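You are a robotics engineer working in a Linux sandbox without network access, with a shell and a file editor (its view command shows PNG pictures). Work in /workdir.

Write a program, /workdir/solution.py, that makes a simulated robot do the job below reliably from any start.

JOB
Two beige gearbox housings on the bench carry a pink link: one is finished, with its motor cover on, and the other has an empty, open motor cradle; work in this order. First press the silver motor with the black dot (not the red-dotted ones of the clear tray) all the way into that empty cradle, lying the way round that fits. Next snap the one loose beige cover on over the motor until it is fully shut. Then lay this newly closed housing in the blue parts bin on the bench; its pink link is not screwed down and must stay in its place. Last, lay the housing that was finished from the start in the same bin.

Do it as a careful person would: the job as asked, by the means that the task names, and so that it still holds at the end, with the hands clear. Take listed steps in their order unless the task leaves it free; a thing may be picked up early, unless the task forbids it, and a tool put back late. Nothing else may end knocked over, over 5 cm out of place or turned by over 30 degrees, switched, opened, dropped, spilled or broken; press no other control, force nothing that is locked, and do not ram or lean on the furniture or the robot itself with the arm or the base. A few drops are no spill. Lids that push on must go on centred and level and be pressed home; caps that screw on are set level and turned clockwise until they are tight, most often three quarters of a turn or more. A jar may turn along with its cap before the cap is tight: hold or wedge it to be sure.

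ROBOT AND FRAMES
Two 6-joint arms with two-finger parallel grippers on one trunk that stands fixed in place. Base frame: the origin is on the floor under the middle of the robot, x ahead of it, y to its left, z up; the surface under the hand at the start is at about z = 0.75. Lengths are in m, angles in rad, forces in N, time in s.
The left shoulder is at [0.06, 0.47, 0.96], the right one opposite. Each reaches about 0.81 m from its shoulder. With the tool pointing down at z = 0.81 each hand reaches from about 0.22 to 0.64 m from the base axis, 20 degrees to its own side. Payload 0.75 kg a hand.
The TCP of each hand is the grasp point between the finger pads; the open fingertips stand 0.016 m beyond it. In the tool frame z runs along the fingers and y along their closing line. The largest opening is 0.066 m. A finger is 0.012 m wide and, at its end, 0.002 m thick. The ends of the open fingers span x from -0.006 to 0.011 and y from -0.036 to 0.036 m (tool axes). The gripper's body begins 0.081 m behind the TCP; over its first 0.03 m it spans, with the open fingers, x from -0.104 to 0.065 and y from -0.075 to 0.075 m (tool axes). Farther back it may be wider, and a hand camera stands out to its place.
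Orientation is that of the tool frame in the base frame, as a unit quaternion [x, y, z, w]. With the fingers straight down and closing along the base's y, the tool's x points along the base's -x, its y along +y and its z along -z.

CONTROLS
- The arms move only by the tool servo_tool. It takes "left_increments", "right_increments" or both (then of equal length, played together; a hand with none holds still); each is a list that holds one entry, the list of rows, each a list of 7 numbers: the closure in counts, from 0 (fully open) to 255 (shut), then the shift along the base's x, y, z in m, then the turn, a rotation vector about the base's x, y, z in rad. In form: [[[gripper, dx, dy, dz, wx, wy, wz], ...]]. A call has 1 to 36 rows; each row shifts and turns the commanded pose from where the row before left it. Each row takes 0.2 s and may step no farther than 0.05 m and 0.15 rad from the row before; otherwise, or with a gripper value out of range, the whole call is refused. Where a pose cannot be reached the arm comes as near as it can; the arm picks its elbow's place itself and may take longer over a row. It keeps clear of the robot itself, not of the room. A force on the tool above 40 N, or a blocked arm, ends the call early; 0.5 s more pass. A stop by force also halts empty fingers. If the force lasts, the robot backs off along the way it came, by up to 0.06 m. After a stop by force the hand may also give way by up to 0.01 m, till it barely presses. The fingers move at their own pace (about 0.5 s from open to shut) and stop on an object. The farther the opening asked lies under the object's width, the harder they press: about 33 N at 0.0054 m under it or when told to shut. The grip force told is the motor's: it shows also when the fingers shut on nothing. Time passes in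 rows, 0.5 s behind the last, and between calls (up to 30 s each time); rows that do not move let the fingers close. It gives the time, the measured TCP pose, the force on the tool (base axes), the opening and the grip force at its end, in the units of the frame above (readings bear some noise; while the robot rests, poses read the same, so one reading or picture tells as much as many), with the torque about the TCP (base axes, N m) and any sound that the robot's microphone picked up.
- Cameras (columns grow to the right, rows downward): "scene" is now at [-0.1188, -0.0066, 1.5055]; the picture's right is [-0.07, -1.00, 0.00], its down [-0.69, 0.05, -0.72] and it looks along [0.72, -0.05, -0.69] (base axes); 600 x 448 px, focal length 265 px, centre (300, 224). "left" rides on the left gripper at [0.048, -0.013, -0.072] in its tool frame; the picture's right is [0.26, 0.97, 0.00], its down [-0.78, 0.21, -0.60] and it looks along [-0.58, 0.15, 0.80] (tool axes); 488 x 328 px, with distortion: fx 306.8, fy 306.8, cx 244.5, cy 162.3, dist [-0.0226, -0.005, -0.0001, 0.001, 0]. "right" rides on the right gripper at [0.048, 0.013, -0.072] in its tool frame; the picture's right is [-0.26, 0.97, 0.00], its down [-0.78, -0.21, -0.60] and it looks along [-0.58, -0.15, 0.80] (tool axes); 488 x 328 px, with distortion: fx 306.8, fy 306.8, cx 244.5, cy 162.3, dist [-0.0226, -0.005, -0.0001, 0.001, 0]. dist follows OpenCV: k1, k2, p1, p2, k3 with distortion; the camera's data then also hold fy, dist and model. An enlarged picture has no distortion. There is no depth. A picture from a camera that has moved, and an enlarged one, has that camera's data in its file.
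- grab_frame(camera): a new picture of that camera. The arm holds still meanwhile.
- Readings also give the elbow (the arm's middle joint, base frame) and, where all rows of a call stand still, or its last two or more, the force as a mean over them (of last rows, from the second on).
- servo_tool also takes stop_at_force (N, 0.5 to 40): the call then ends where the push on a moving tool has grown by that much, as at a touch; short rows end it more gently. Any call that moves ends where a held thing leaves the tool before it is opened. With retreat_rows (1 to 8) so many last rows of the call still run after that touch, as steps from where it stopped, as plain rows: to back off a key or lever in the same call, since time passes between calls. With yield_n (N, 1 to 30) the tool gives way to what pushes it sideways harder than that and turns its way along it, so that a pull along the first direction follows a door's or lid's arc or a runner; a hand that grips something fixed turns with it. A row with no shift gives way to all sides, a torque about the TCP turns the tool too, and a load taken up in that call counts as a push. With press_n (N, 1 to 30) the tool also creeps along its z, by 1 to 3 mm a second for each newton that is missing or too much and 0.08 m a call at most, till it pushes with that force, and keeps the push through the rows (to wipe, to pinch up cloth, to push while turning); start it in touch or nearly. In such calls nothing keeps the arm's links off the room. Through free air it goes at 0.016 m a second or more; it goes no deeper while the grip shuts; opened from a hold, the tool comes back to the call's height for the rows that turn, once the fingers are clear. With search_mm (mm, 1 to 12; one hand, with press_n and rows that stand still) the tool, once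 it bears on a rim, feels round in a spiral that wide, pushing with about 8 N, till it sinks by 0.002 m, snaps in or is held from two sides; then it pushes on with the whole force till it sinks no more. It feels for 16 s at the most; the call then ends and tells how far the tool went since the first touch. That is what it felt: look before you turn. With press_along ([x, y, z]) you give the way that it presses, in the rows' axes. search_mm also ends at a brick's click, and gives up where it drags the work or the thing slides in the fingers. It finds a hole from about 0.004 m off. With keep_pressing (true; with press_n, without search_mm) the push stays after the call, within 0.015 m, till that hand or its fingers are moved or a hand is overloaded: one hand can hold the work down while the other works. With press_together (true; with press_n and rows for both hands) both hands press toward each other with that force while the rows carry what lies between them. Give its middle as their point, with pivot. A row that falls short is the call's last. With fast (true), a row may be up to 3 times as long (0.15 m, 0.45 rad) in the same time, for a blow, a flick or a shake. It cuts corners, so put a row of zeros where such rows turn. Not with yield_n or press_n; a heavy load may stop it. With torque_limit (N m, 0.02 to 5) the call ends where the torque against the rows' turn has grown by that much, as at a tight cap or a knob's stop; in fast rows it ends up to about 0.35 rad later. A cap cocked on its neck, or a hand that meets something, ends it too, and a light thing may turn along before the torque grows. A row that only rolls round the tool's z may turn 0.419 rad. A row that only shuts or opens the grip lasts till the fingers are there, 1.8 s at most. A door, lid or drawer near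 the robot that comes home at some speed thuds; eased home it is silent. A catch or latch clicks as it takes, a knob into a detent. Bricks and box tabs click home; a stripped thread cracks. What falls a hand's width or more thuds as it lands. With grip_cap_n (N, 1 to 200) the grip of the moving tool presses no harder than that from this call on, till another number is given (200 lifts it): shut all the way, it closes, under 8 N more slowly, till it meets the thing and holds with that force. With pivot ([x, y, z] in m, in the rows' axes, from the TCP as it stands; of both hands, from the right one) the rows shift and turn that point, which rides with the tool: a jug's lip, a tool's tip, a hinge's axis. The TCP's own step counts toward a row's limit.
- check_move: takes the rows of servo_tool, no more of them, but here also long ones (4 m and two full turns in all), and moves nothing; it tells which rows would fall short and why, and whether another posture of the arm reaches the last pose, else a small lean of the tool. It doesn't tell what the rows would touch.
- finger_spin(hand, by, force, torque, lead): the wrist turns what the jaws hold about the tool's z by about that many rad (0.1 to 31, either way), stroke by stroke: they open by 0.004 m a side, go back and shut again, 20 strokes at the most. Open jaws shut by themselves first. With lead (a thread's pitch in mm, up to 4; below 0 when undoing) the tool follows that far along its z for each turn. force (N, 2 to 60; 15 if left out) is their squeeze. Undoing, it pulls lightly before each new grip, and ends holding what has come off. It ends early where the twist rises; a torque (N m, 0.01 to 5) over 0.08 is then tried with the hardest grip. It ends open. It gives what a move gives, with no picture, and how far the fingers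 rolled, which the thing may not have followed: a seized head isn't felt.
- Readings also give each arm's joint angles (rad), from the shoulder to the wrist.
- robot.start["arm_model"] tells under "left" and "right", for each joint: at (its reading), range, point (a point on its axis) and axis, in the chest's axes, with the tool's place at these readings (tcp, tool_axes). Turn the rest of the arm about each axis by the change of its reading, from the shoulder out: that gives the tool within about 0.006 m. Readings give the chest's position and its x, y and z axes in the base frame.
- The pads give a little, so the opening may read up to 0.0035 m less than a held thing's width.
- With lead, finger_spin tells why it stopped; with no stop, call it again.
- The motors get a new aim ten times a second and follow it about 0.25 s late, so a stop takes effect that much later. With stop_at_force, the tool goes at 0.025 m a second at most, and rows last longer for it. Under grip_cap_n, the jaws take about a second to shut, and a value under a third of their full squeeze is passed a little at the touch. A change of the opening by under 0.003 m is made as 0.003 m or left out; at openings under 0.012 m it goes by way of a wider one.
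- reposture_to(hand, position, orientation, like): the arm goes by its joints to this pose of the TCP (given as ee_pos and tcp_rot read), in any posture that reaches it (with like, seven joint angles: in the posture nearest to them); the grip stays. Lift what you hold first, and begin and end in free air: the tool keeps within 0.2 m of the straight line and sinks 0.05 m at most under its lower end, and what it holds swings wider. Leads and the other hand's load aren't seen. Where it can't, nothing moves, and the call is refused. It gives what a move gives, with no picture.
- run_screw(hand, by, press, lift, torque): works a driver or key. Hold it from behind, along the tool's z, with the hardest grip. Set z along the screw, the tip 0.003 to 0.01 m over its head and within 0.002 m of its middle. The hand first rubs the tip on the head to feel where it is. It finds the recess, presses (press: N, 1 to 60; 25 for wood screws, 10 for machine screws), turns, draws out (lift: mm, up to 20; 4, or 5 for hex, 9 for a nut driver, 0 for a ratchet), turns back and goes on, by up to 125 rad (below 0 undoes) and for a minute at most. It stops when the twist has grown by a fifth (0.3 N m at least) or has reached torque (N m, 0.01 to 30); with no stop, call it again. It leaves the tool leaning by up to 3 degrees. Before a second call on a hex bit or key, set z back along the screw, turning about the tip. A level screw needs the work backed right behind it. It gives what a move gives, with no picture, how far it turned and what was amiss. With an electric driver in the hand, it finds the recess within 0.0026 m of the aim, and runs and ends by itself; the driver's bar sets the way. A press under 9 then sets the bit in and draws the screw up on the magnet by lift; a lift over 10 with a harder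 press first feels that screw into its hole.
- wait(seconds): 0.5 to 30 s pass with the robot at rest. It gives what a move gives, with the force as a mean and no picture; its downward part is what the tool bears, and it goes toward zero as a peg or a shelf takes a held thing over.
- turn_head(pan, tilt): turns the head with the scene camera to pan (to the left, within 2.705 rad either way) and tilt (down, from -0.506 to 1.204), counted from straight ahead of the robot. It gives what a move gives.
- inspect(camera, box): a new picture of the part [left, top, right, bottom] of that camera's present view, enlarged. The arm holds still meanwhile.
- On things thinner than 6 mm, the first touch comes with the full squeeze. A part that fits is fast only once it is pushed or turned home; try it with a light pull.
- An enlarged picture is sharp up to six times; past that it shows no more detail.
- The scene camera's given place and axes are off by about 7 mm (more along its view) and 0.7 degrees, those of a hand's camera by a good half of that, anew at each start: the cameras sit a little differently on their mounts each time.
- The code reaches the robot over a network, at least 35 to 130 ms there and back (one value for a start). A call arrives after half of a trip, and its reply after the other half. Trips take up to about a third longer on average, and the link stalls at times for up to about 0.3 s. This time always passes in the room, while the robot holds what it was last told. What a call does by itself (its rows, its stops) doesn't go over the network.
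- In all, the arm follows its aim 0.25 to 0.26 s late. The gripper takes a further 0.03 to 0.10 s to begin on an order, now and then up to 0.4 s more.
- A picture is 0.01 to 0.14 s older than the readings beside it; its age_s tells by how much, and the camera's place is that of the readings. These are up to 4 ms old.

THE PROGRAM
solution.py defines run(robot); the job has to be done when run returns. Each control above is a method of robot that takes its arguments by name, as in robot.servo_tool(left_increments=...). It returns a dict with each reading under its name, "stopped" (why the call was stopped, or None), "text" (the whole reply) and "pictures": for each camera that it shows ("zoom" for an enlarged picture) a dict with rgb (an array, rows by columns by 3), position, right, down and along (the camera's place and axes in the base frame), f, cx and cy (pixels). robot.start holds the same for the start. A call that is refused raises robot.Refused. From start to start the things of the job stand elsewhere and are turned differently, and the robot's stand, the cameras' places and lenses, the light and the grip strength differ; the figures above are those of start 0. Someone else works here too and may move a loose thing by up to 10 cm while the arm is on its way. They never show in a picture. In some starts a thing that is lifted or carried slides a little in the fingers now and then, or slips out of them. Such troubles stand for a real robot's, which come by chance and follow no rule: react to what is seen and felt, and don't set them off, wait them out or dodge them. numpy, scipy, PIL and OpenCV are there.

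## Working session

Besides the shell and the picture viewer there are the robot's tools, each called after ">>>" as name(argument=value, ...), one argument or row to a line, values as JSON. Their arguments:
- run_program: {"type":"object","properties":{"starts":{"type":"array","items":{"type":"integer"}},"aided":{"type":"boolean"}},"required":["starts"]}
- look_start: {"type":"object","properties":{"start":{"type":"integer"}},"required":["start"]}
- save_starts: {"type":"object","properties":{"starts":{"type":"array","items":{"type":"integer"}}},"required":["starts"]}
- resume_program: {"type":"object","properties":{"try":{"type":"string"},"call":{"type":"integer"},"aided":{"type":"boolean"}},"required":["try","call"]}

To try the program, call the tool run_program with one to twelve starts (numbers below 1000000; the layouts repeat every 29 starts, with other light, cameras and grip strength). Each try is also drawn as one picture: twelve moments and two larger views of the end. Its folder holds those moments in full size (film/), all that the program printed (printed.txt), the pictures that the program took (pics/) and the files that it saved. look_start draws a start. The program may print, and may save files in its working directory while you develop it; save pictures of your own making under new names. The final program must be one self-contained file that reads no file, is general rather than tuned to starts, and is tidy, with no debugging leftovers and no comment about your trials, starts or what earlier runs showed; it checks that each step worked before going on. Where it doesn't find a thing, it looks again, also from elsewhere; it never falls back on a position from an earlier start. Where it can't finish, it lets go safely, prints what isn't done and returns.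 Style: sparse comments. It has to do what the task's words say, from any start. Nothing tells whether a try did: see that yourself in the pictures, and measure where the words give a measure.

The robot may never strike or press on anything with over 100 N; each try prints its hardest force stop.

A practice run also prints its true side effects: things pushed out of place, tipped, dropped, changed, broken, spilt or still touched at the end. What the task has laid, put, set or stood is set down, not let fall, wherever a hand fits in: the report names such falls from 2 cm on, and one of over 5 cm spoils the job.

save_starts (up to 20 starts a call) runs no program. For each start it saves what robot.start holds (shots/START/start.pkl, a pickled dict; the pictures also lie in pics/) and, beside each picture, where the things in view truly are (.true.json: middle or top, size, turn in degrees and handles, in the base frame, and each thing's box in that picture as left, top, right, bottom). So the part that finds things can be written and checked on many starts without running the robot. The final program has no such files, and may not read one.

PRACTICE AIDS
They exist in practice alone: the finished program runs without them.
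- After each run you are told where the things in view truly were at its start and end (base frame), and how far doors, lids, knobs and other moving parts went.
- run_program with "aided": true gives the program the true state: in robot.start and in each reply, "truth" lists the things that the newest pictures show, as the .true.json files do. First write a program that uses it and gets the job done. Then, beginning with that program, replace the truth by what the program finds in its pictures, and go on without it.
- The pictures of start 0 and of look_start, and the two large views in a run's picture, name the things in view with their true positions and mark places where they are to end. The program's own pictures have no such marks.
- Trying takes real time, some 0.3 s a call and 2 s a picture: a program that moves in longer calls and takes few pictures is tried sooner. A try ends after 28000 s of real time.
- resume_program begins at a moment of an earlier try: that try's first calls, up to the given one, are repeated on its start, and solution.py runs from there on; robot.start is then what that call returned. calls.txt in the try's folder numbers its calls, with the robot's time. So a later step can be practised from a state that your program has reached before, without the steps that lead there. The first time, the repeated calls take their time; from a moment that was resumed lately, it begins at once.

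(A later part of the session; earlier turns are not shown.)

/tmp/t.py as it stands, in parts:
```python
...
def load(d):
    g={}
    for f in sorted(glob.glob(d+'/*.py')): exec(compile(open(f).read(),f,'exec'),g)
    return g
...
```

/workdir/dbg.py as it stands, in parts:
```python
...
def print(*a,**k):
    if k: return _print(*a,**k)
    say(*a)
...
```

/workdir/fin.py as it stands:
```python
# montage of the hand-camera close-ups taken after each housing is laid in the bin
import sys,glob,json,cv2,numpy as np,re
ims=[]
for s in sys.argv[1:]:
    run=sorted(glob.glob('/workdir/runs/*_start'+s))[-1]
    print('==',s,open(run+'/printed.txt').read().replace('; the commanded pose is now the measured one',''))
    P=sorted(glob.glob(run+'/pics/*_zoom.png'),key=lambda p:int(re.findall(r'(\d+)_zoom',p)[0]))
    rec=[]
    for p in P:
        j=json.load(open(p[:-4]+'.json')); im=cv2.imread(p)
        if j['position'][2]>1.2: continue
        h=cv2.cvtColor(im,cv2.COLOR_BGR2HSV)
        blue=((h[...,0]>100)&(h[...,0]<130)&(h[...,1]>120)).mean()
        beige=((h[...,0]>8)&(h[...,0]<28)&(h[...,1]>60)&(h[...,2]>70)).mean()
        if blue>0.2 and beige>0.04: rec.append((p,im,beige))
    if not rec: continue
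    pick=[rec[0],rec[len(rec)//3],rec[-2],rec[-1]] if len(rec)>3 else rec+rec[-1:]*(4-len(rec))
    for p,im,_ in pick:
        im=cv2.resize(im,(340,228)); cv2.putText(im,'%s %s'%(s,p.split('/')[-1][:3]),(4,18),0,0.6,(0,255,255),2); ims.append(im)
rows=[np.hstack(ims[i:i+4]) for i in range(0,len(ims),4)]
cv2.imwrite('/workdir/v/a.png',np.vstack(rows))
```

View /workdir/v/a.png

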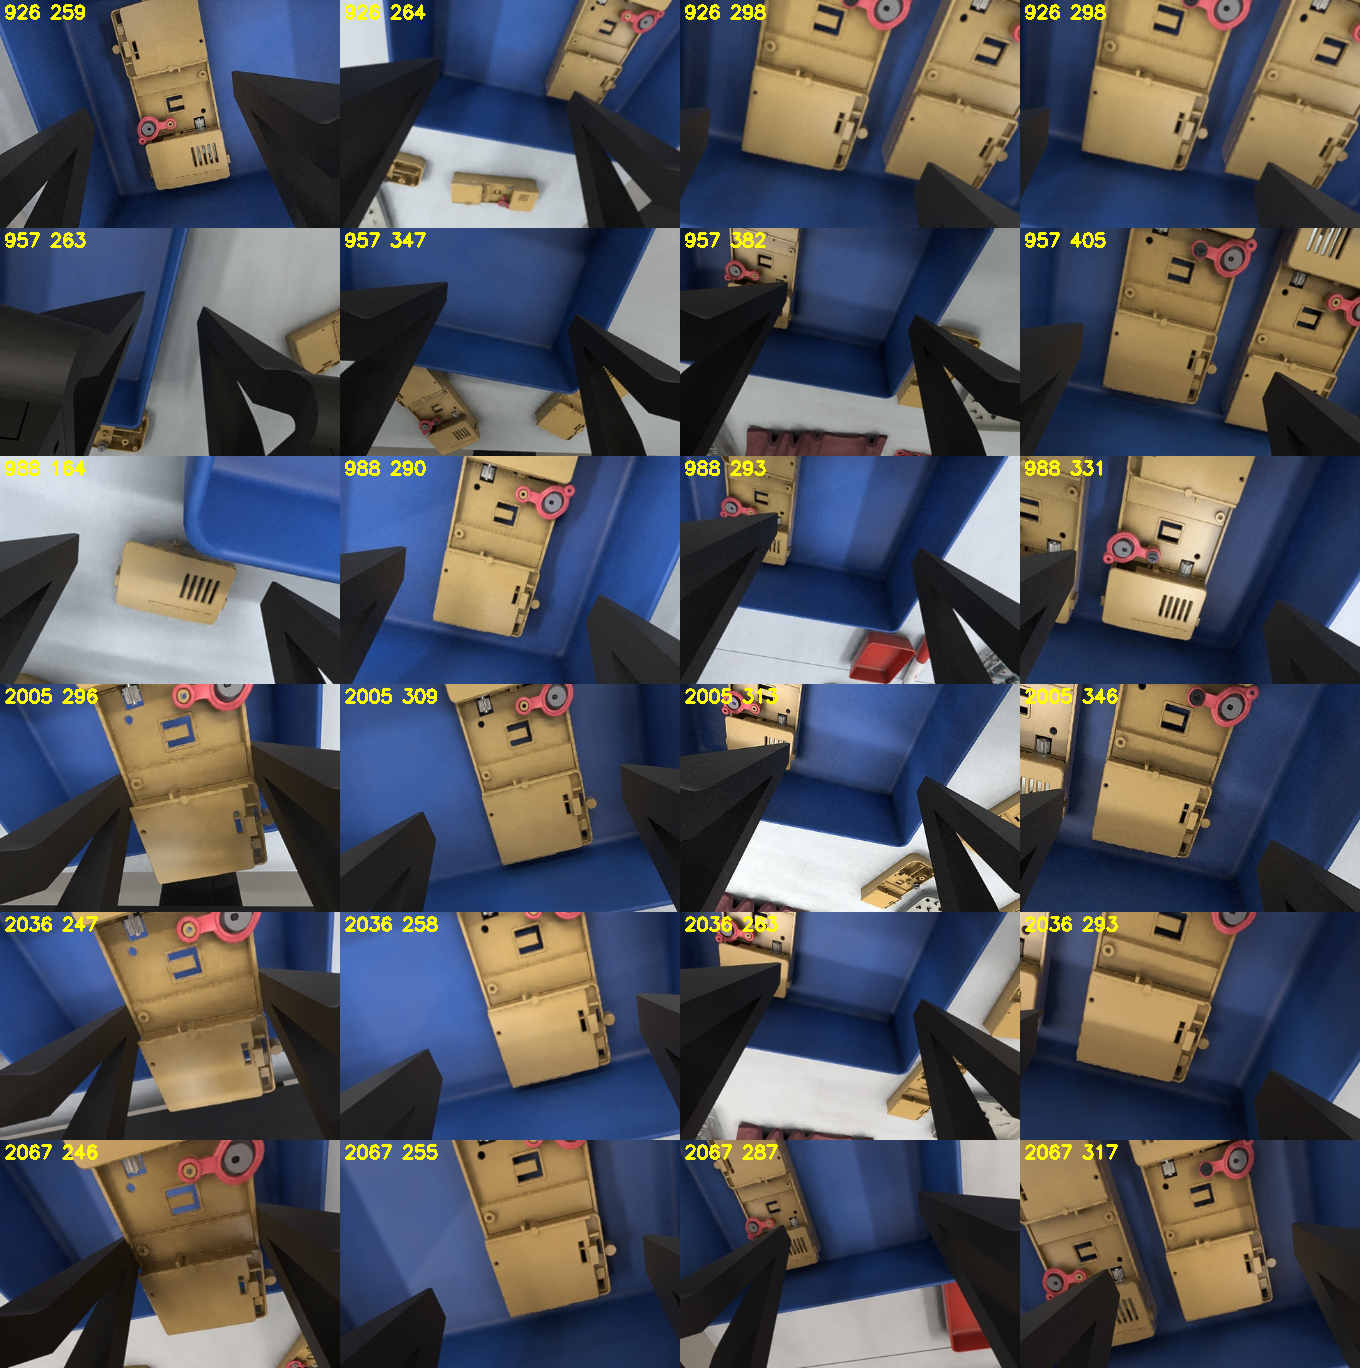

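>>> run_program(
  starts=[2098,2129,2160,2191,2222,2253],
)

```text
start 2098: the program ran to its end; ended at 471 s after 307 calls; force stops 0; side effects: none; picture: runs/060_start2098/film.png
truly, at the start (base frame, m): black-dotted motor middle [0.284, -0.031, 0.757], turned -57.0 degrees; motor cradle of the housing with a loose link top [0.237, -0.163, 0.752], turned 174.0 degrees; housing with a loose link middle [0.225, -0.126, 0.761], turned 174.0 degrees; pin bin top [0.52, -0.01, 0.754], turned 90.0 degrees; closed motor housing middle [0.31, 0.316, 0.761], turned -145.0 degrees; motor cover middle [0.336, 0.283, 0.767], turned -145.0 degrees; crank link middle [0.309, 0.294, 0.767], turned -145.0 degrees; motor cover middle [0.37, 0.1, 0.756], turned 90.0 degrees; washer-head screw middle [0.317, 0.301, 0.766], turned -145.0 degrees; toy motor middle [0.344, 0.295, 0.759], turned -145.0 degrees; bare housing middle [0.511, 0.246, 0.761], turned 81.0 degrees; reject dish middle [0.49, -0.165, 0.762], turned 90.0 degrees; pin bin middle [0.52, -0.01, 0.787], turned 90.0 degrees; marker pen middle [0.56, -0.17, 0.759], turned 102.0 degrees; screw tray middle [0.565, 0.375, 0.758], turned 93.0 degrees
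truly, at the end (base frame, m): black-dotted motor middle [0.496, -0.053, 0.763], turned 179.0 degrees; motor cradle of the housing with a loose link top [0.496, -0.053, 0.756], turned 179.0 degrees; housing with a loose link middle [0.481, -0.016, 0.765], turned 179.0 degrees; pin bin top [0.519, -0.012, 0.754], turned 90.0 degrees; closed motor housing middle [0.555, -0.008, 0.765], turned 0.0 degrees; bare housing middle [0.509, 0.497, 0.761], turned 94.0 degrees; bare housing middle [0.514, 0.565, 0.761], turned 87.0 degrees; parts scale middle [0.545, -0.37, 0.759], turned 90.0 degrees; screw tray middle [0.565, 0.375, 0.758], turned 93.0 degrees; ink pad middle [0.525, -0.625, 0.758], turned 90.0 degrees; rubber stamp middle [0.6, -0.52, 0.789], turned -180.0 degrees; bare housing middle [0.511, 0.246, 0.761], turned 81.0 degrees; parts scale tare button middle [0.631, -0.315, 0.769], slid to -0.0 (shut 0.0, open 0.002); reject dish middle [0.49, -0.165, 0.762], turned 90.0 degrees; screwdriver power supply middle [0.53, 0.79, 0.78], turned 90.0 degrees; grease tin middle [0.68, 0.57, 0.76], turned 90.0 degrees
truly, parts that move: parts scale tare button slides from 0 (shut) to 2 (open) mm: -0 at the start, -0 to -0 on the way, -0 at the end

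start 2129: the program ran to its end; ended at 624 s after 423 calls; force stops 0; side effects: none; picture: runs/060_start2129/film.png
truly, at the start (base frame, m): black-dotted motor middle [0.282, 0.095, 0.757], turned 47.0 degrees; motor cradle of the housing with a loose link top [0.26, -0.067, 0.752], turned 44.0 degrees; housing with a loose link middle [0.296, -0.083, 0.761], turned 44.0 degrees; pin bin top [0.526, 0.079, 0.754], turned -10.0 degrees; closed motor housing middle [0.239, 0.301, 0.761], turned -161.0 degrees; bare housing middle [0.511, 0.296, 0.761], turned 81.0 degrees; reject dish middle [0.49, -0.115, 0.762], turned 90.0 degrees; motor cover middle [0.37, 0.15, 0.756], turned 90.0 degrees; motor cover middle [0.255, 0.263, 0.767], turned -161.0 degrees; screw tray middle [0.565, 0.425, 0.758], turned 93.0 degrees; marker pen middle [0.56, -0.12, 0.759], turned 102.0 degrees; pin bin middle [0.526, 0.079, 0.787], turned -10.0 degrees; steel pin middle [0.59, 0.445, 0.755], turned 100.0 degrees; bare housing middle [0.509, 0.547, 0.761], turned 94.0 degrees; parts scale middle [0.545, -0.32, 0.759], turned 90.0 degrees; toy motor middle [0.675, -0.069, 0.772], turned 92.0 degrees
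truly, at the end (base frame, m): black-dotted motor middle [0.49, 0.107, 0.763], turned 79.0 degrees; motor cradle of the housing with a loose link top [0.49, 0.107, 0.756], turned 79.0 degrees; housing with a loose link middle [0.529, 0.115, 0.765], turned 79.0 degrees; pin bin top [0.527, 0.079, 0.754], turned -11.0 degrees; closed motor housing middle [0.516, 0.042, 0.765], turned -101.0 degrees; bare housing middle [0.509, 0.547, 0.761], turned 94.0 degrees; washer-head screw middle [0.534, 0.427, 0.756], turned 148.0 degrees; bare housing middle [0.514, 0.615, 0.761], turned 87.0 degrees; screw tray middle [0.565, 0.425, 0.758], turned 93.0 degrees; ink pad middle [0.525, -0.575, 0.758], turned 90.0 degrees; parts scale middle [0.545, -0.32, 0.759], turned 90.0 degrees; bare housing middle [0.511, 0.296, 0.761], turned 81.0 degrees; rubber stamp middle [0.6, -0.47, 0.789], turned -180.0 degrees; parts scale tare button middle [0.631, -0.265, 0.769], slid to -0.0 (shut 0.0, open 0.002); reject dish middle [0.49, -0.115, 0.762], turned 90.0 degrees; motor cover middle [0.487, 0.121, 0.771], turned 80.0 degrees
truly, parts that move: parts scale tare button slides from 0 (shut) to 2 (open) mm: -0 at the start, -0 to -0 on the way, -0 at the end

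start 2160: the program ran to its end; ended at 669 s after 468 calls; force stops 0; side effects: none; picture: runs/060_start2160/film.png
truly, at the start (base frame, m): black-dotted motor middle [0.406, -0.051, 0.757], turned -70.0 degrees; motor cradle of the housing with a loose link top [0.262, -0.051, 0.752], turned 18.0 degrees; housing with a loose link middle [0.288, -0.08, 0.761], turned 18.0 degrees; pin bin top [0.573, 0.022, 0.754], turned 179.0 degrees; closed motor housing middle [0.344, 0.238, 0.761], turned -97.0 degrees; reject dish middle [0.54, -0.165, 0.762], turned 90.0 degrees; crank link middle [0.358, 0.223, 0.767], turned -97.0 degrees; motor cover middle [0.42, 0.1, 0.756], turned 90.0 degrees; motor cover middle [0.385, 0.236, 0.767], turned -97.0 degrees; toy motor middle [0.381, 0.25, 0.759], turned -97.0 degrees; pin bin middle [0.573, 0.022, 0.787], turned 179.0 degrees; marker pen middle [0.61, -0.17, 0.759], turned 102.0 degrees; bare housing middle [0.561, 0.246, 0.761], turned 81.0 degrees
truly, at the end (base frame, m): black-dotted motor middle [0.607, 0.002, 0.763], turned -90.0 degrees; motor cradle of the housing with a loose link top [0.607, 0.002, 0.756], turned -90.0 degrees; housing with a loose link middle [0.571, -0.014, 0.765], turned -90.0 degrees; pin bin top [0.573, 0.022, 0.754], turned 179.0 degrees; closed motor housing middle [0.576, 0.054, 0.765], turned -90.0 degrees; bare housing middle [0.559, 0.498, 0.761], turned 94.0 degrees; bare housing middle [0.564, 0.565, 0.761], turned 87.0 degrees; parts scale middle [0.595, -0.37, 0.759], turned 90.0 degrees; ink pad middle [0.575, -0.625, 0.758], turned 90.0 degrees; screw tray middle [0.615, 0.375, 0.758], turned 93.0 degrees; rubber stamp middle [0.65,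 -0.52, 0.789], turned -180.0 degrees; bare housing middle [0.561, 0.246, 0.761], turned 81.0 degrees; reject dish middle [0.54, -0.165, 0.762], turned 90.0 degrees; parts scale tare button middle [0.681, -0.315, 0.769], slid to -0.0 (shut 0.0, open 0.002)
truly, parts that move: parts scale tare button slides from 0 (shut) to 2 (open) mm: -0 at the start, -0 to -0 on the way, -0 at the end
the motor sits too deep in the fingers
the left arm stopped: stopped in row 7 (left hand): the held thing left the tool; the commanded pose is now the measured one

start 2191: the program ran to its end; ended at 444 s after 268 calls; force stops 0; side effects: none; picture: runs/060_start2191/film.png
truly, at the start (base frame, m): black-dotted motor middle [0.268, 0.008, 0.757], turned -152.0 degrees; motor cradle of the housing with a loose link top [0.316, -0.126, 0.752], turned 27.0 degrees; housing with a loose link middle [0.346, -0.151, 0.761], turned 27.0 degrees; pin bin top [0.533, 0.079, 0.754], turned -105.0 degrees; closed motor housing middle [0.277, 0.187, 0.761], turned -155.0 degrees; crank link middle [0.351, -0.13, 0.767], turned 27.0 degrees; motor cover middle [0.297, 0.15, 0.767], turned -155.0 degrees; washer-head screw middle [0.281, 0.172, 0.766], turned -155.0 degrees; crank link middle [0.272, 0.166, 0.767], turned -155.0 degrees; reject dish middle [0.49, -0.165, 0.762], turned 90.0 degrees; toy motor middle [0.306, 0.161, 0.759], turned -155.0 degrees; motor cover middle [0.37, 0.1, 0.756], turned 90.0 degrees; marker pen middle [0.56, -0.17, 0.759], turned 102.0 degrees; pin bin middle [0.533, 0.079, 0.787], turned -105.0 degrees; parts scale middle [0.545, -0.37, 0.759], turned 90.0 degrees; bare housing middle [0.511, 0.246, 0.761], turned 81.0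 degrees
truly, at the end (base frame, m): motor cradle of the housing with a loose link top [0.502, 0.052, 0.756], turned 165.0 degrees; housing with a loose link middle [0.497, 0.091, 0.765], turned 165.0 degrees; pin bin top [0.533, 0.077, 0.754], turned -105.0 degrees; closed motor housing middle [0.565, 0.072, 0.765], turned 164.0 degrees; bare housing middle [0.509, 0.497, 0.761], turned 94.0 degrees; bare housing middle [0.514, 0.565, 0.761], turned 87.0 degrees; washer-head screw middle [0.534, 0.377, 0.756], turned 148.0 degrees; parts scale middle [0.545, -0.37, 0.759], turned 90.0 degrees; washer-head screw middle [0.535, 0.341, 0.756], turned -58.0 degrees; washer-head screw middle [0.551, 0.362, 0.756], turned -102.0 degrees; washer-head screw middle [0.533, 0.319, 0.756], turned -8.0 degrees; screw tray middle [0.565, 0.375, 0.758], turned 93.0 degrees; ink pad middle [0.525, -0.625, 0.758], turned 90.0 degrees; rubber stamp middle [0.6, -0.52, 0.789], turned -180.0 degrees; bare housing middle [0.511, 0.246, 0.761], turned 81.0 degrees; parts scale tare button middle [0.631, -0.315, 0.769], slid to -0.0 (shut 0.0, open 0.002)
truly, parts that move: parts scale tare button slides from 0 (shut) to 2 (open) mm: -0 at the start, -0 to -0 on the way, -0 at the end
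the housing with the loose link is not where it was

start 2222: the program ran to its end; ended at 469 s after 316 calls; force stops 0; side effects: none; picture: runs/060_start2222/film.png
truly, at the start (base frame, m): black-dotted motor middle [0.341, 0.013, 0.757], turned 52.0 degrees; motor cradle of the housing with a loose link top [0.329, -0.159, 0.752], turned -65.0 degrees; housing with a loose link middle [0.303, -0.189, 0.761], turned -65.0 degrees; pin bin top [0.57, -0.06, 0.754], turned 90.0 degrees; closed motor housing middle [0.322, 0.256, 0.761], turned 3.0 degrees; motor cover middle [0.42, 0.05, 0.756], turned 90.0 degrees; washer-head screw middle [0.325, 0.272, 0.766], turned 3.0 degrees; crank link middle [0.335, 0.273, 0.767], turned 3.0 degrees; motor cover middle [0.317, 0.297, 0.767], turned 3.0 degrees; toy motor middle [0.305, 0.291, 0.759], turned 3.0 degrees; bare housing middle [0.561, 0.196, 0.761], turned 81.0 degrees; crank link middle [0.324, -0.194, 0.767], turned -65.0 degrees; pin bin middle [0.57, -0.06, 0.787], turned 90.0 degrees; screw tray middle [0.615, 0.325, 0.758], turned 93.0 degrees; reject dish middle [0.54, -0.215, 0.762], turned 90.0 degrees
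truly, at the end (base frame, m): black-dotted motor middle [0.542, -0.095, 0.763], turned 178.0 degrees; motor cradle of the housing with a loose link top [0.542, -0.095, 0.756], turned 178.0 degrees; housing with a loose link middle [0.528, -0.059, 0.765], turned 178.0 degrees; pin bin top [0.569, -0.057, 0.754], turned 90.0 degrees; closed motor housing middle [0.602, -0.061, 0.765], turned 1.0 degrees; bare housing middle [0.559, 0.447, 0.761], turned 94.0 degrees; bare housing middle [0.564, 0.515, 0.761], turned 87.0 degrees; parts scale middle [0.595, -0.42, 0.759], turned 90.0 degrees; reject dish middle [0.54, -0.215, 0.762], turned 90.0 degrees; rubber stamp middle [0.65, -0.57, 0.789], turned -180.0 degrees; screw tray middle [0.615, 0.325, 0.758], turned 93.0 degrees; ink pad middle [0.575, -0.675, 0.758], turned 90.0 degrees; screwdriver power supply middle [0.58, 0.74, 0.78], turned 90.0 degrees; bare housing middle [0.561, 0.196, 0.761], turned 81.0 degrees; marker pen middle [0.61, -0.22, 0.759], turned 102.0 degrees
truly, parts that move: parts scale tare button slides from 0 (shut) to 2 (open) mm: -0 at the start, -0 to -0 on the way, -0 at the end

start 2253: the program ran to its end; ended at 491 s after 298 calls; force stops 0; side effects: none; picture: runs/060_start2253/film.png
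truly, at the start (base frame, m): black-dotted motor middle [0.408, 0.042, 0.757], turned 116.0 degrees; motor cradle of the housing with a loose link top [0.25, -0.002, 0.752], turned 30.0 degrees; housing with a loose link middle [0.282, -0.025, 0.761], turned 30.0 degrees; pin bin top [0.57, -0.01, 0.754], turned 90.0 degrees; closed motor housing middle [0.329, 0.171, 0.761], turned 175.0 degrees; motor cover middle [0.328, 0.13, 0.767], turned 175.0 degrees; toy motor middle [0.342, 0.134, 0.759], turned 175.0 degrees; motor cover middle [0.42, 0.1, 0.756], turned 90.0 degrees; reject dish middle [0.54, -0.165, 0.762], turned 90.0 degrees; pin bin middle [0.57, -0.01, 0.787], turned 90.0 degrees; bare housing middle [0.561, 0.246, 0.761], turned 81.0 degrees; marker pen middle [0.61, -0.17, 0.759], turned 102.0 degrees; screw tray middle [0.615, 0.375, 0.758], turned 93.0 degrees
truly, at the end (base frame, m): black-dotted motor middle [0.548, -0.047, 0.763], turned 180.0 degrees; motor cradle of the housing with a loose link top [0.548, -0.047, 0.756], turned 180.0 degrees; housing with a loose link middle [0.533, -0.011, 0.765], turned 180.0 degrees; pin bin top [0.569, -0.008, 0.754], turned 90.0 degrees; closed motor housing middle [0.603, -0.006, 0.765], turned 180.0 degrees; bare housing middle [0.559, 0.497, 0.761], turned 94.0 degrees; bare housing middle [0.564, 0.565, 0.761], turned 87.0 degrees; parts scale middle [0.595, -0.37, 0.759], turned 90.0 degrees; ink pad middle [0.575, -0.625, 0.758], turned 90.0 degrees; screw tray middle [0.615, 0.375, 0.758], turned 93.0 degrees; rubber stamp middle [0.65, -0.52, 0.789], turned -180.0 degrees; bare housing middle [0.561, 0.246, 0.761], turned 81.0 degrees; reject dish middle [0.54, -0.165, 0.762], turned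 90.0 degrees
truly, parts that move: parts scale tare button slides from 0 (shut) to 2 (open) mm: -0 at the start, -0 to -0 on the way, -0 at the end
the bin has been moved
```

```bash
cd /workdir; python3 fin.py 2098 2129 2160 2191 2222 2253; cmp solution.py final9.py && echo same
```

```text
== 2098 
== 2129 
== 2160 the motor sits too deep in the fingers
the left arm stopped: stopped in row 7 (left hand): the held thing left the tool

== 2191 the housing with the loose link is not where it was

== 2222 
== 2253 the bin has been moved

same
```

View /workdir/v/a.png

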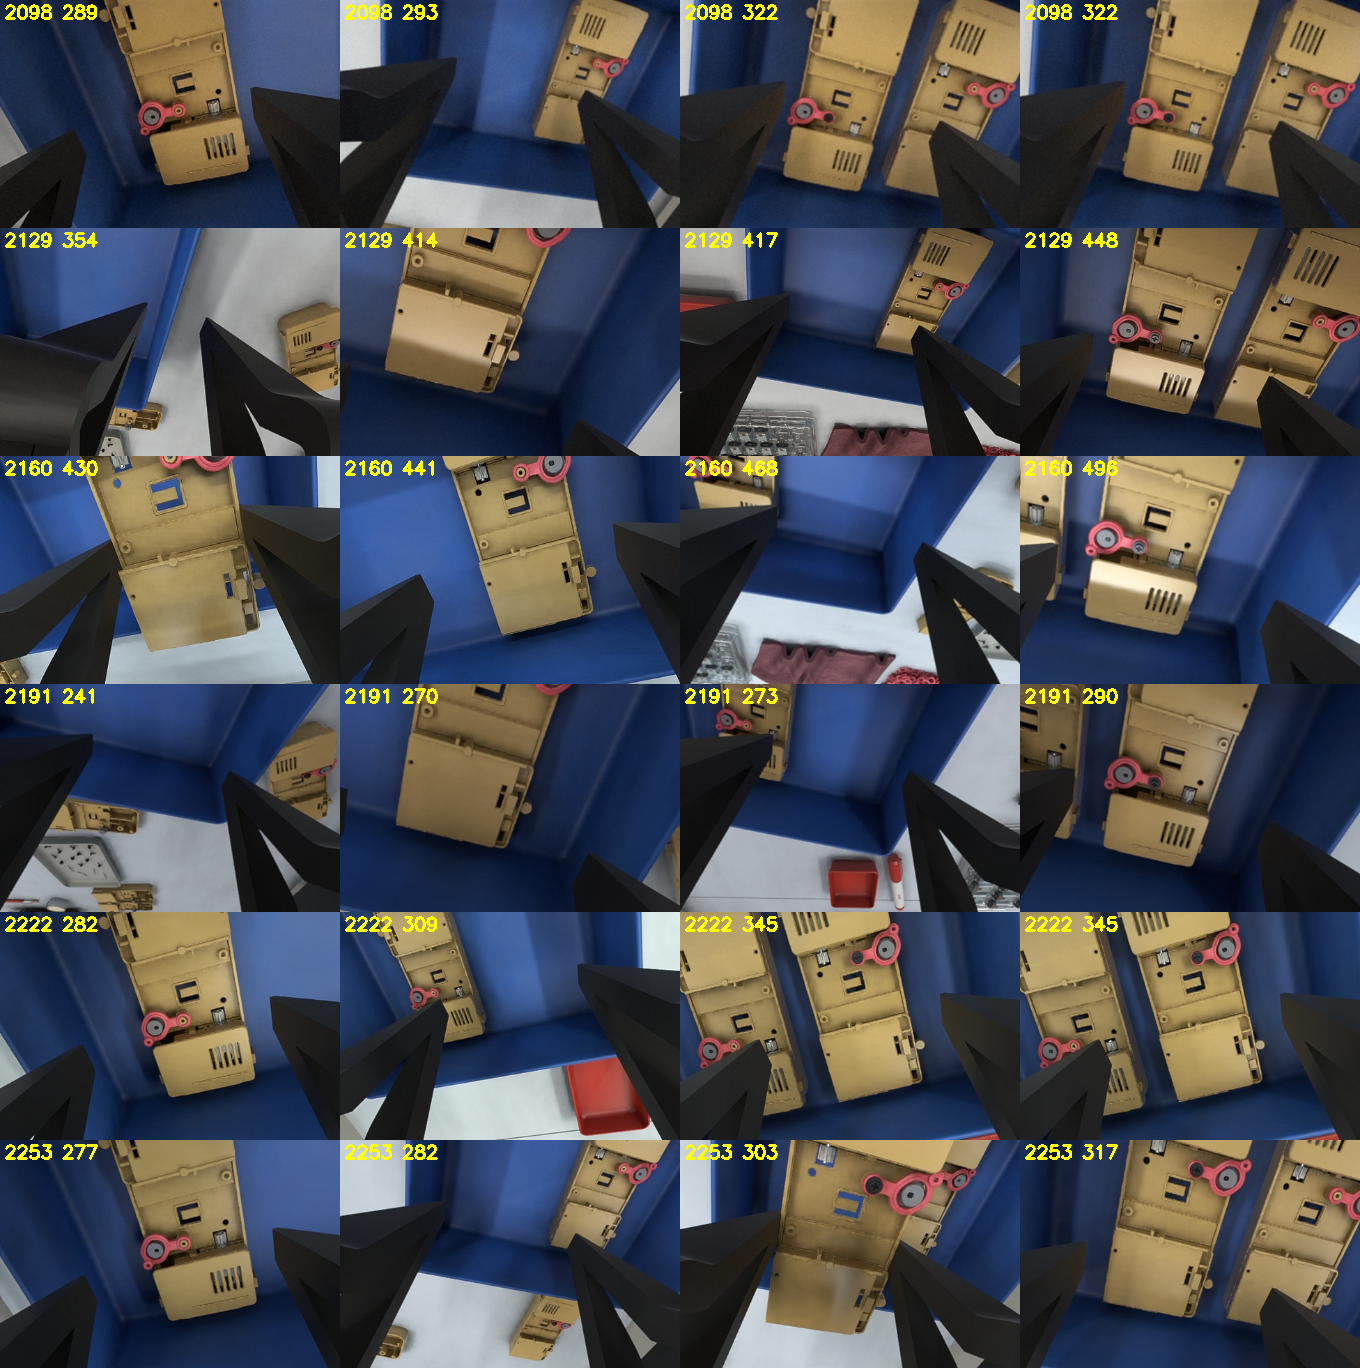

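```bash
cd /workdir; head -5 runs/060_start2253/calls.txt; grep -n "reposture\|turn_head" runs/060_start2253/calls.txt runs/060_start2160/calls.txt runs/060_start2191/calls.txt runs/059_start2036/calls.txt runs/059_start957/calls.txt | cut -c1-90; python3 - <<'EOF'
import glob,json,re
for run in ('060_start2253','060_start2191','059_start957'):
    P=sorted(glob.glob('runs/%s/pics/*_zoom.json'%run),key=lambda p:int(re.findall(r'(\d+)_zoom',p)[0]))
    print(run,[(int(re.findall(r'(\d+)_zoom',p)[0]),round(json.load(open(p))['f'])) for p in P if json.load(open(p))['position'][2]>1.2])
EOF
```

```text
1 0.8 s reposture_to
2 0.9 s grab_frame
3 1.1 s inspect
4 2.1 s reposture_to
5 2.2 s grab_frame
runs/060_start2253/calls.txt:1:1 0.8 s reposture_to
runs/060_start2253/calls.txt:4:4 2.1 s reposture_to
runs/060_start2253/calls.txt:9:9 11.8 s turn_head
runs/060_start2160/calls.txt:1:1 0.8 s reposture_to
runs/060_start2160/calls.txt:4:4 2.0 s reposture_to
runs/060_start2160/calls.txt:9:9 11.9 s turn_head
runs/060_start2160/calls.txt:416:416 588.6 s reposture_to
runs/060_start2191/calls.txt:1:1 0.8 s reposture_to
runs/060_start2191/calls.txt:6:6 4.7 s reposture_to
runs/060_start2191/calls.txt:11:11 16.1 s turn_head
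runs/059_start2036/calls.txt:1:1 0.8 s reposture_to
runs/059_start2036/calls.txt:6:6 5.1 s reposture_to
runs/059_start2036/calls.txt:11:11 15.9 s turn_head
runs/059_start2036/calls.txt:188:188 283.3 s reposture_to
runs/059_start957/calls.txt:1:1 0.8 s reposture_to
runs/059_start957/calls.txt:4:4 2.0 s reposture_to
runs/059_start957/calls.txt:9:9 11.3 s turn_head
060_start2253 [(13, 495), (14, 1201), (15, 1850), (16, 1850), (17, 1841), (18, 1850), (19, 1841), (155, 495), (156, 1201), (157, 1841), (158, 1841), (214, 1256), (230, 1258), (241, 495), (242, 1016), (243, 1841), (244, 1850), (245, 495), (246, 1016), (247, 1841), (248, 1850), (249, 1256), (270, 1258), (278, 1258), (302, 1250)]
060_start2191 [(15, 495), (16, 1160), (17, 1485), (18, 1485), (19, 1485), (20, 1492), (165, 495), (166, 1160), (167, 1485), (168, 1485), (169, 1485), (204, 495), (205, 1160), (206, 1485), (207, 1485), (219, 1252), (258, 1252), (271, 1252), (283, 1254)]
059_start957 [(13, 496), (14, 1247), (15, 1453), (16, 1447), (17, 1447), (18, 1447), (49, 496), (50, 1247), (51, 1447), (52, 1447), (53, 1447), (54, 1447), (258, 496), (259, 1247), (260, 1447), (261, 1447), (317, 1447), (367, 1447), (380, 1447), (398, 1447)]
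```

```bash
cd /workdir; ls runs/059_start2036/pics | sed -n 1,3p; python3 - <<'EOF'
import glob,cv2,numpy as np,re
def pic(run,n,near=False):
    P=sorted(glob.glob('runs/%s/pics/*_zoom.png'%run),key=lambda p:abs(int(re.findall(r'(\d+)_zoom',p)[0])-n)+0.1*(int(re.findall(r'(\d+)_zoom',p)[0])>n))
    im=cv2.resize(cv2.imread(P[0]),(400,290)); cv2.putText(im,run[9:]+' '+P[0].split('/')[-1][:3],(4,18),0,0.6,(0,255,255),2); return im
def around(run,n):
    N=sorted(int(re.findall(r'(\d+)_zoom',p)[0]) for p in glob.glob('runs/%s/pics/*_zoom.png'%run))
    return [k for k in N if k<n][-1:]+[k for k in N if k>n][:1]
rows=[[pic('060_start2253',n) for n in (214,230,241,249)],
      [pic('060_start2191',165),pic('060_start2191',around('060_start2191',204)[0]),pic('060_start2191',204),pic('060_start2191',206)],
      [pic('059_start2036',n) for n in around('059_start2036',188)]+[pic('060_start2160',n) for n in around('060_start2160',416)]]
cv2.imwrite('v/a.png',np.vstack([np.hstack(r) for r in rows]))
EOF
```

```text
000_left.json
000_left.png
000_right.json
```

View /workdir/v/a.png

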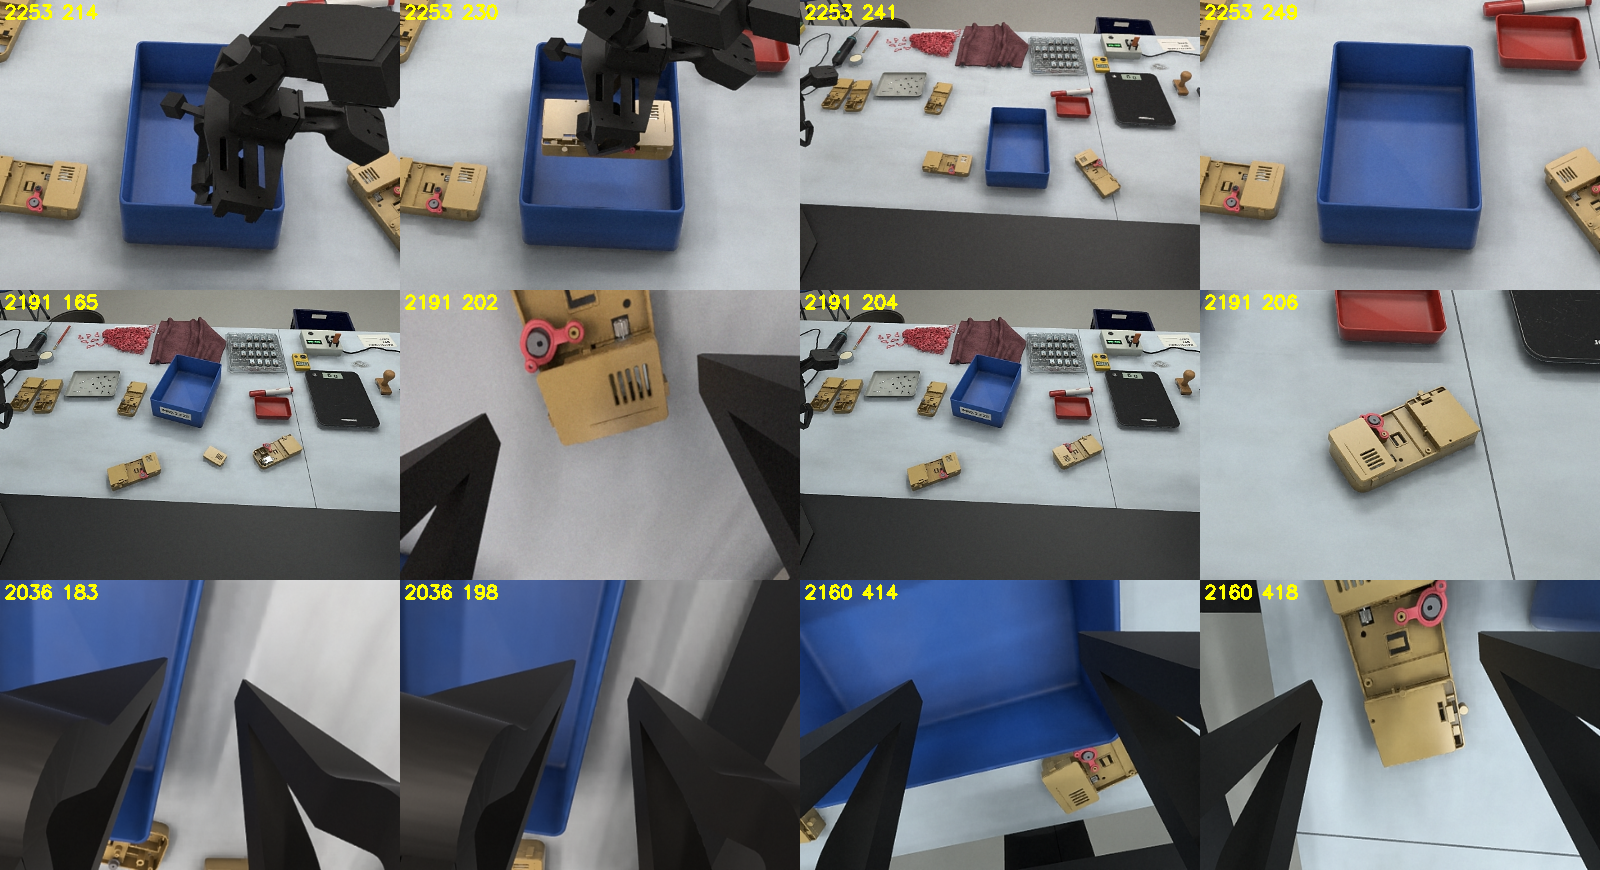

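```bash
cd /workdir; wc -l runs/059_start2036/calls.txt; python3 - <<'EOF'
import glob,cv2,numpy as np,re,json
rows=[]
for run,stop in (('059_start2036',188),('060_start2160',416)):
    calls=[l.split() for l in open('runs/%s/calls.txt'%run)]
    k=sum(c[3]=='inspect' for c in calls[:stop])
    P=sorted(glob.glob('runs/%s/pics/*_zoom.png'%run),key=lambda p:int(re.findall(r'(\d+)_zoom',p)[0]))
    print(run,len(P),sum(c[3]=='inspect' for c in calls),k,[' '.join(c) for c in calls[stop-5:stop+2]])
    row=[]
    for p in P[k-1:k+3]:
        im=cv2.resize(cv2.imread(p),(400,290)); cv2.putText(im,run[9:]+' '+p.split('/')[-1][:3],(4,18),0,0.6,(0,255,255),2); row.append(im)
    rows.append(np.hstack(row))
cv2.imwrite('v/a.png',np.vstack(rows))
EOF
```

```text
268 runs/059_start2036/calls.txt
059_start2036 70 70 45 ['184 277.3 s servo_tool', '185 278.3 s servo_tool', '186 280.3 s servo_tool', '187 282.5 s servo_tool', '188 283.3 s reposture_to', '189 284.8 s servo_tool', '190 288.0 s servo_tool']
060_start2160 91 91 78 ['412 582.8 s servo_tool', '413 583.8 s servo_tool', '414 585.4 s servo_tool', '415 587.8 s servo_tool', '416 588.6 s reposture_to', '417 589.9 s servo_tool', '418 596.3 s servo_tool']
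```

View /workdir/v/a.png

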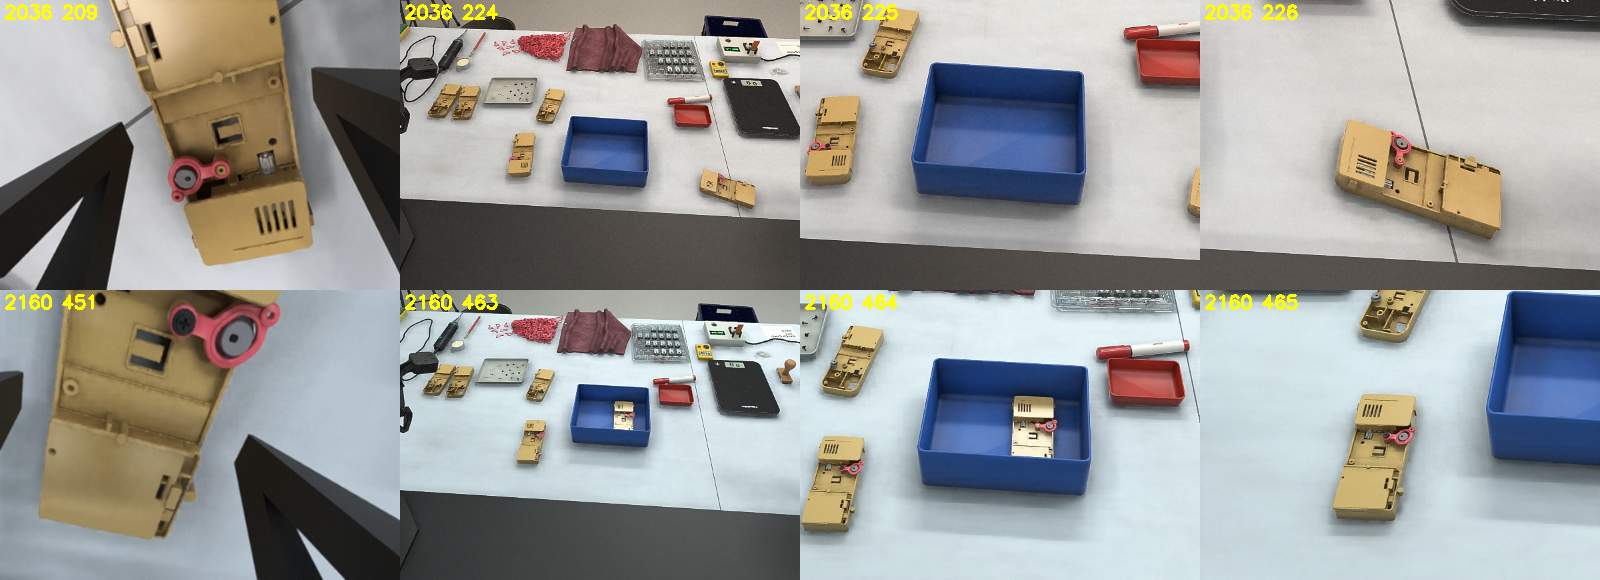

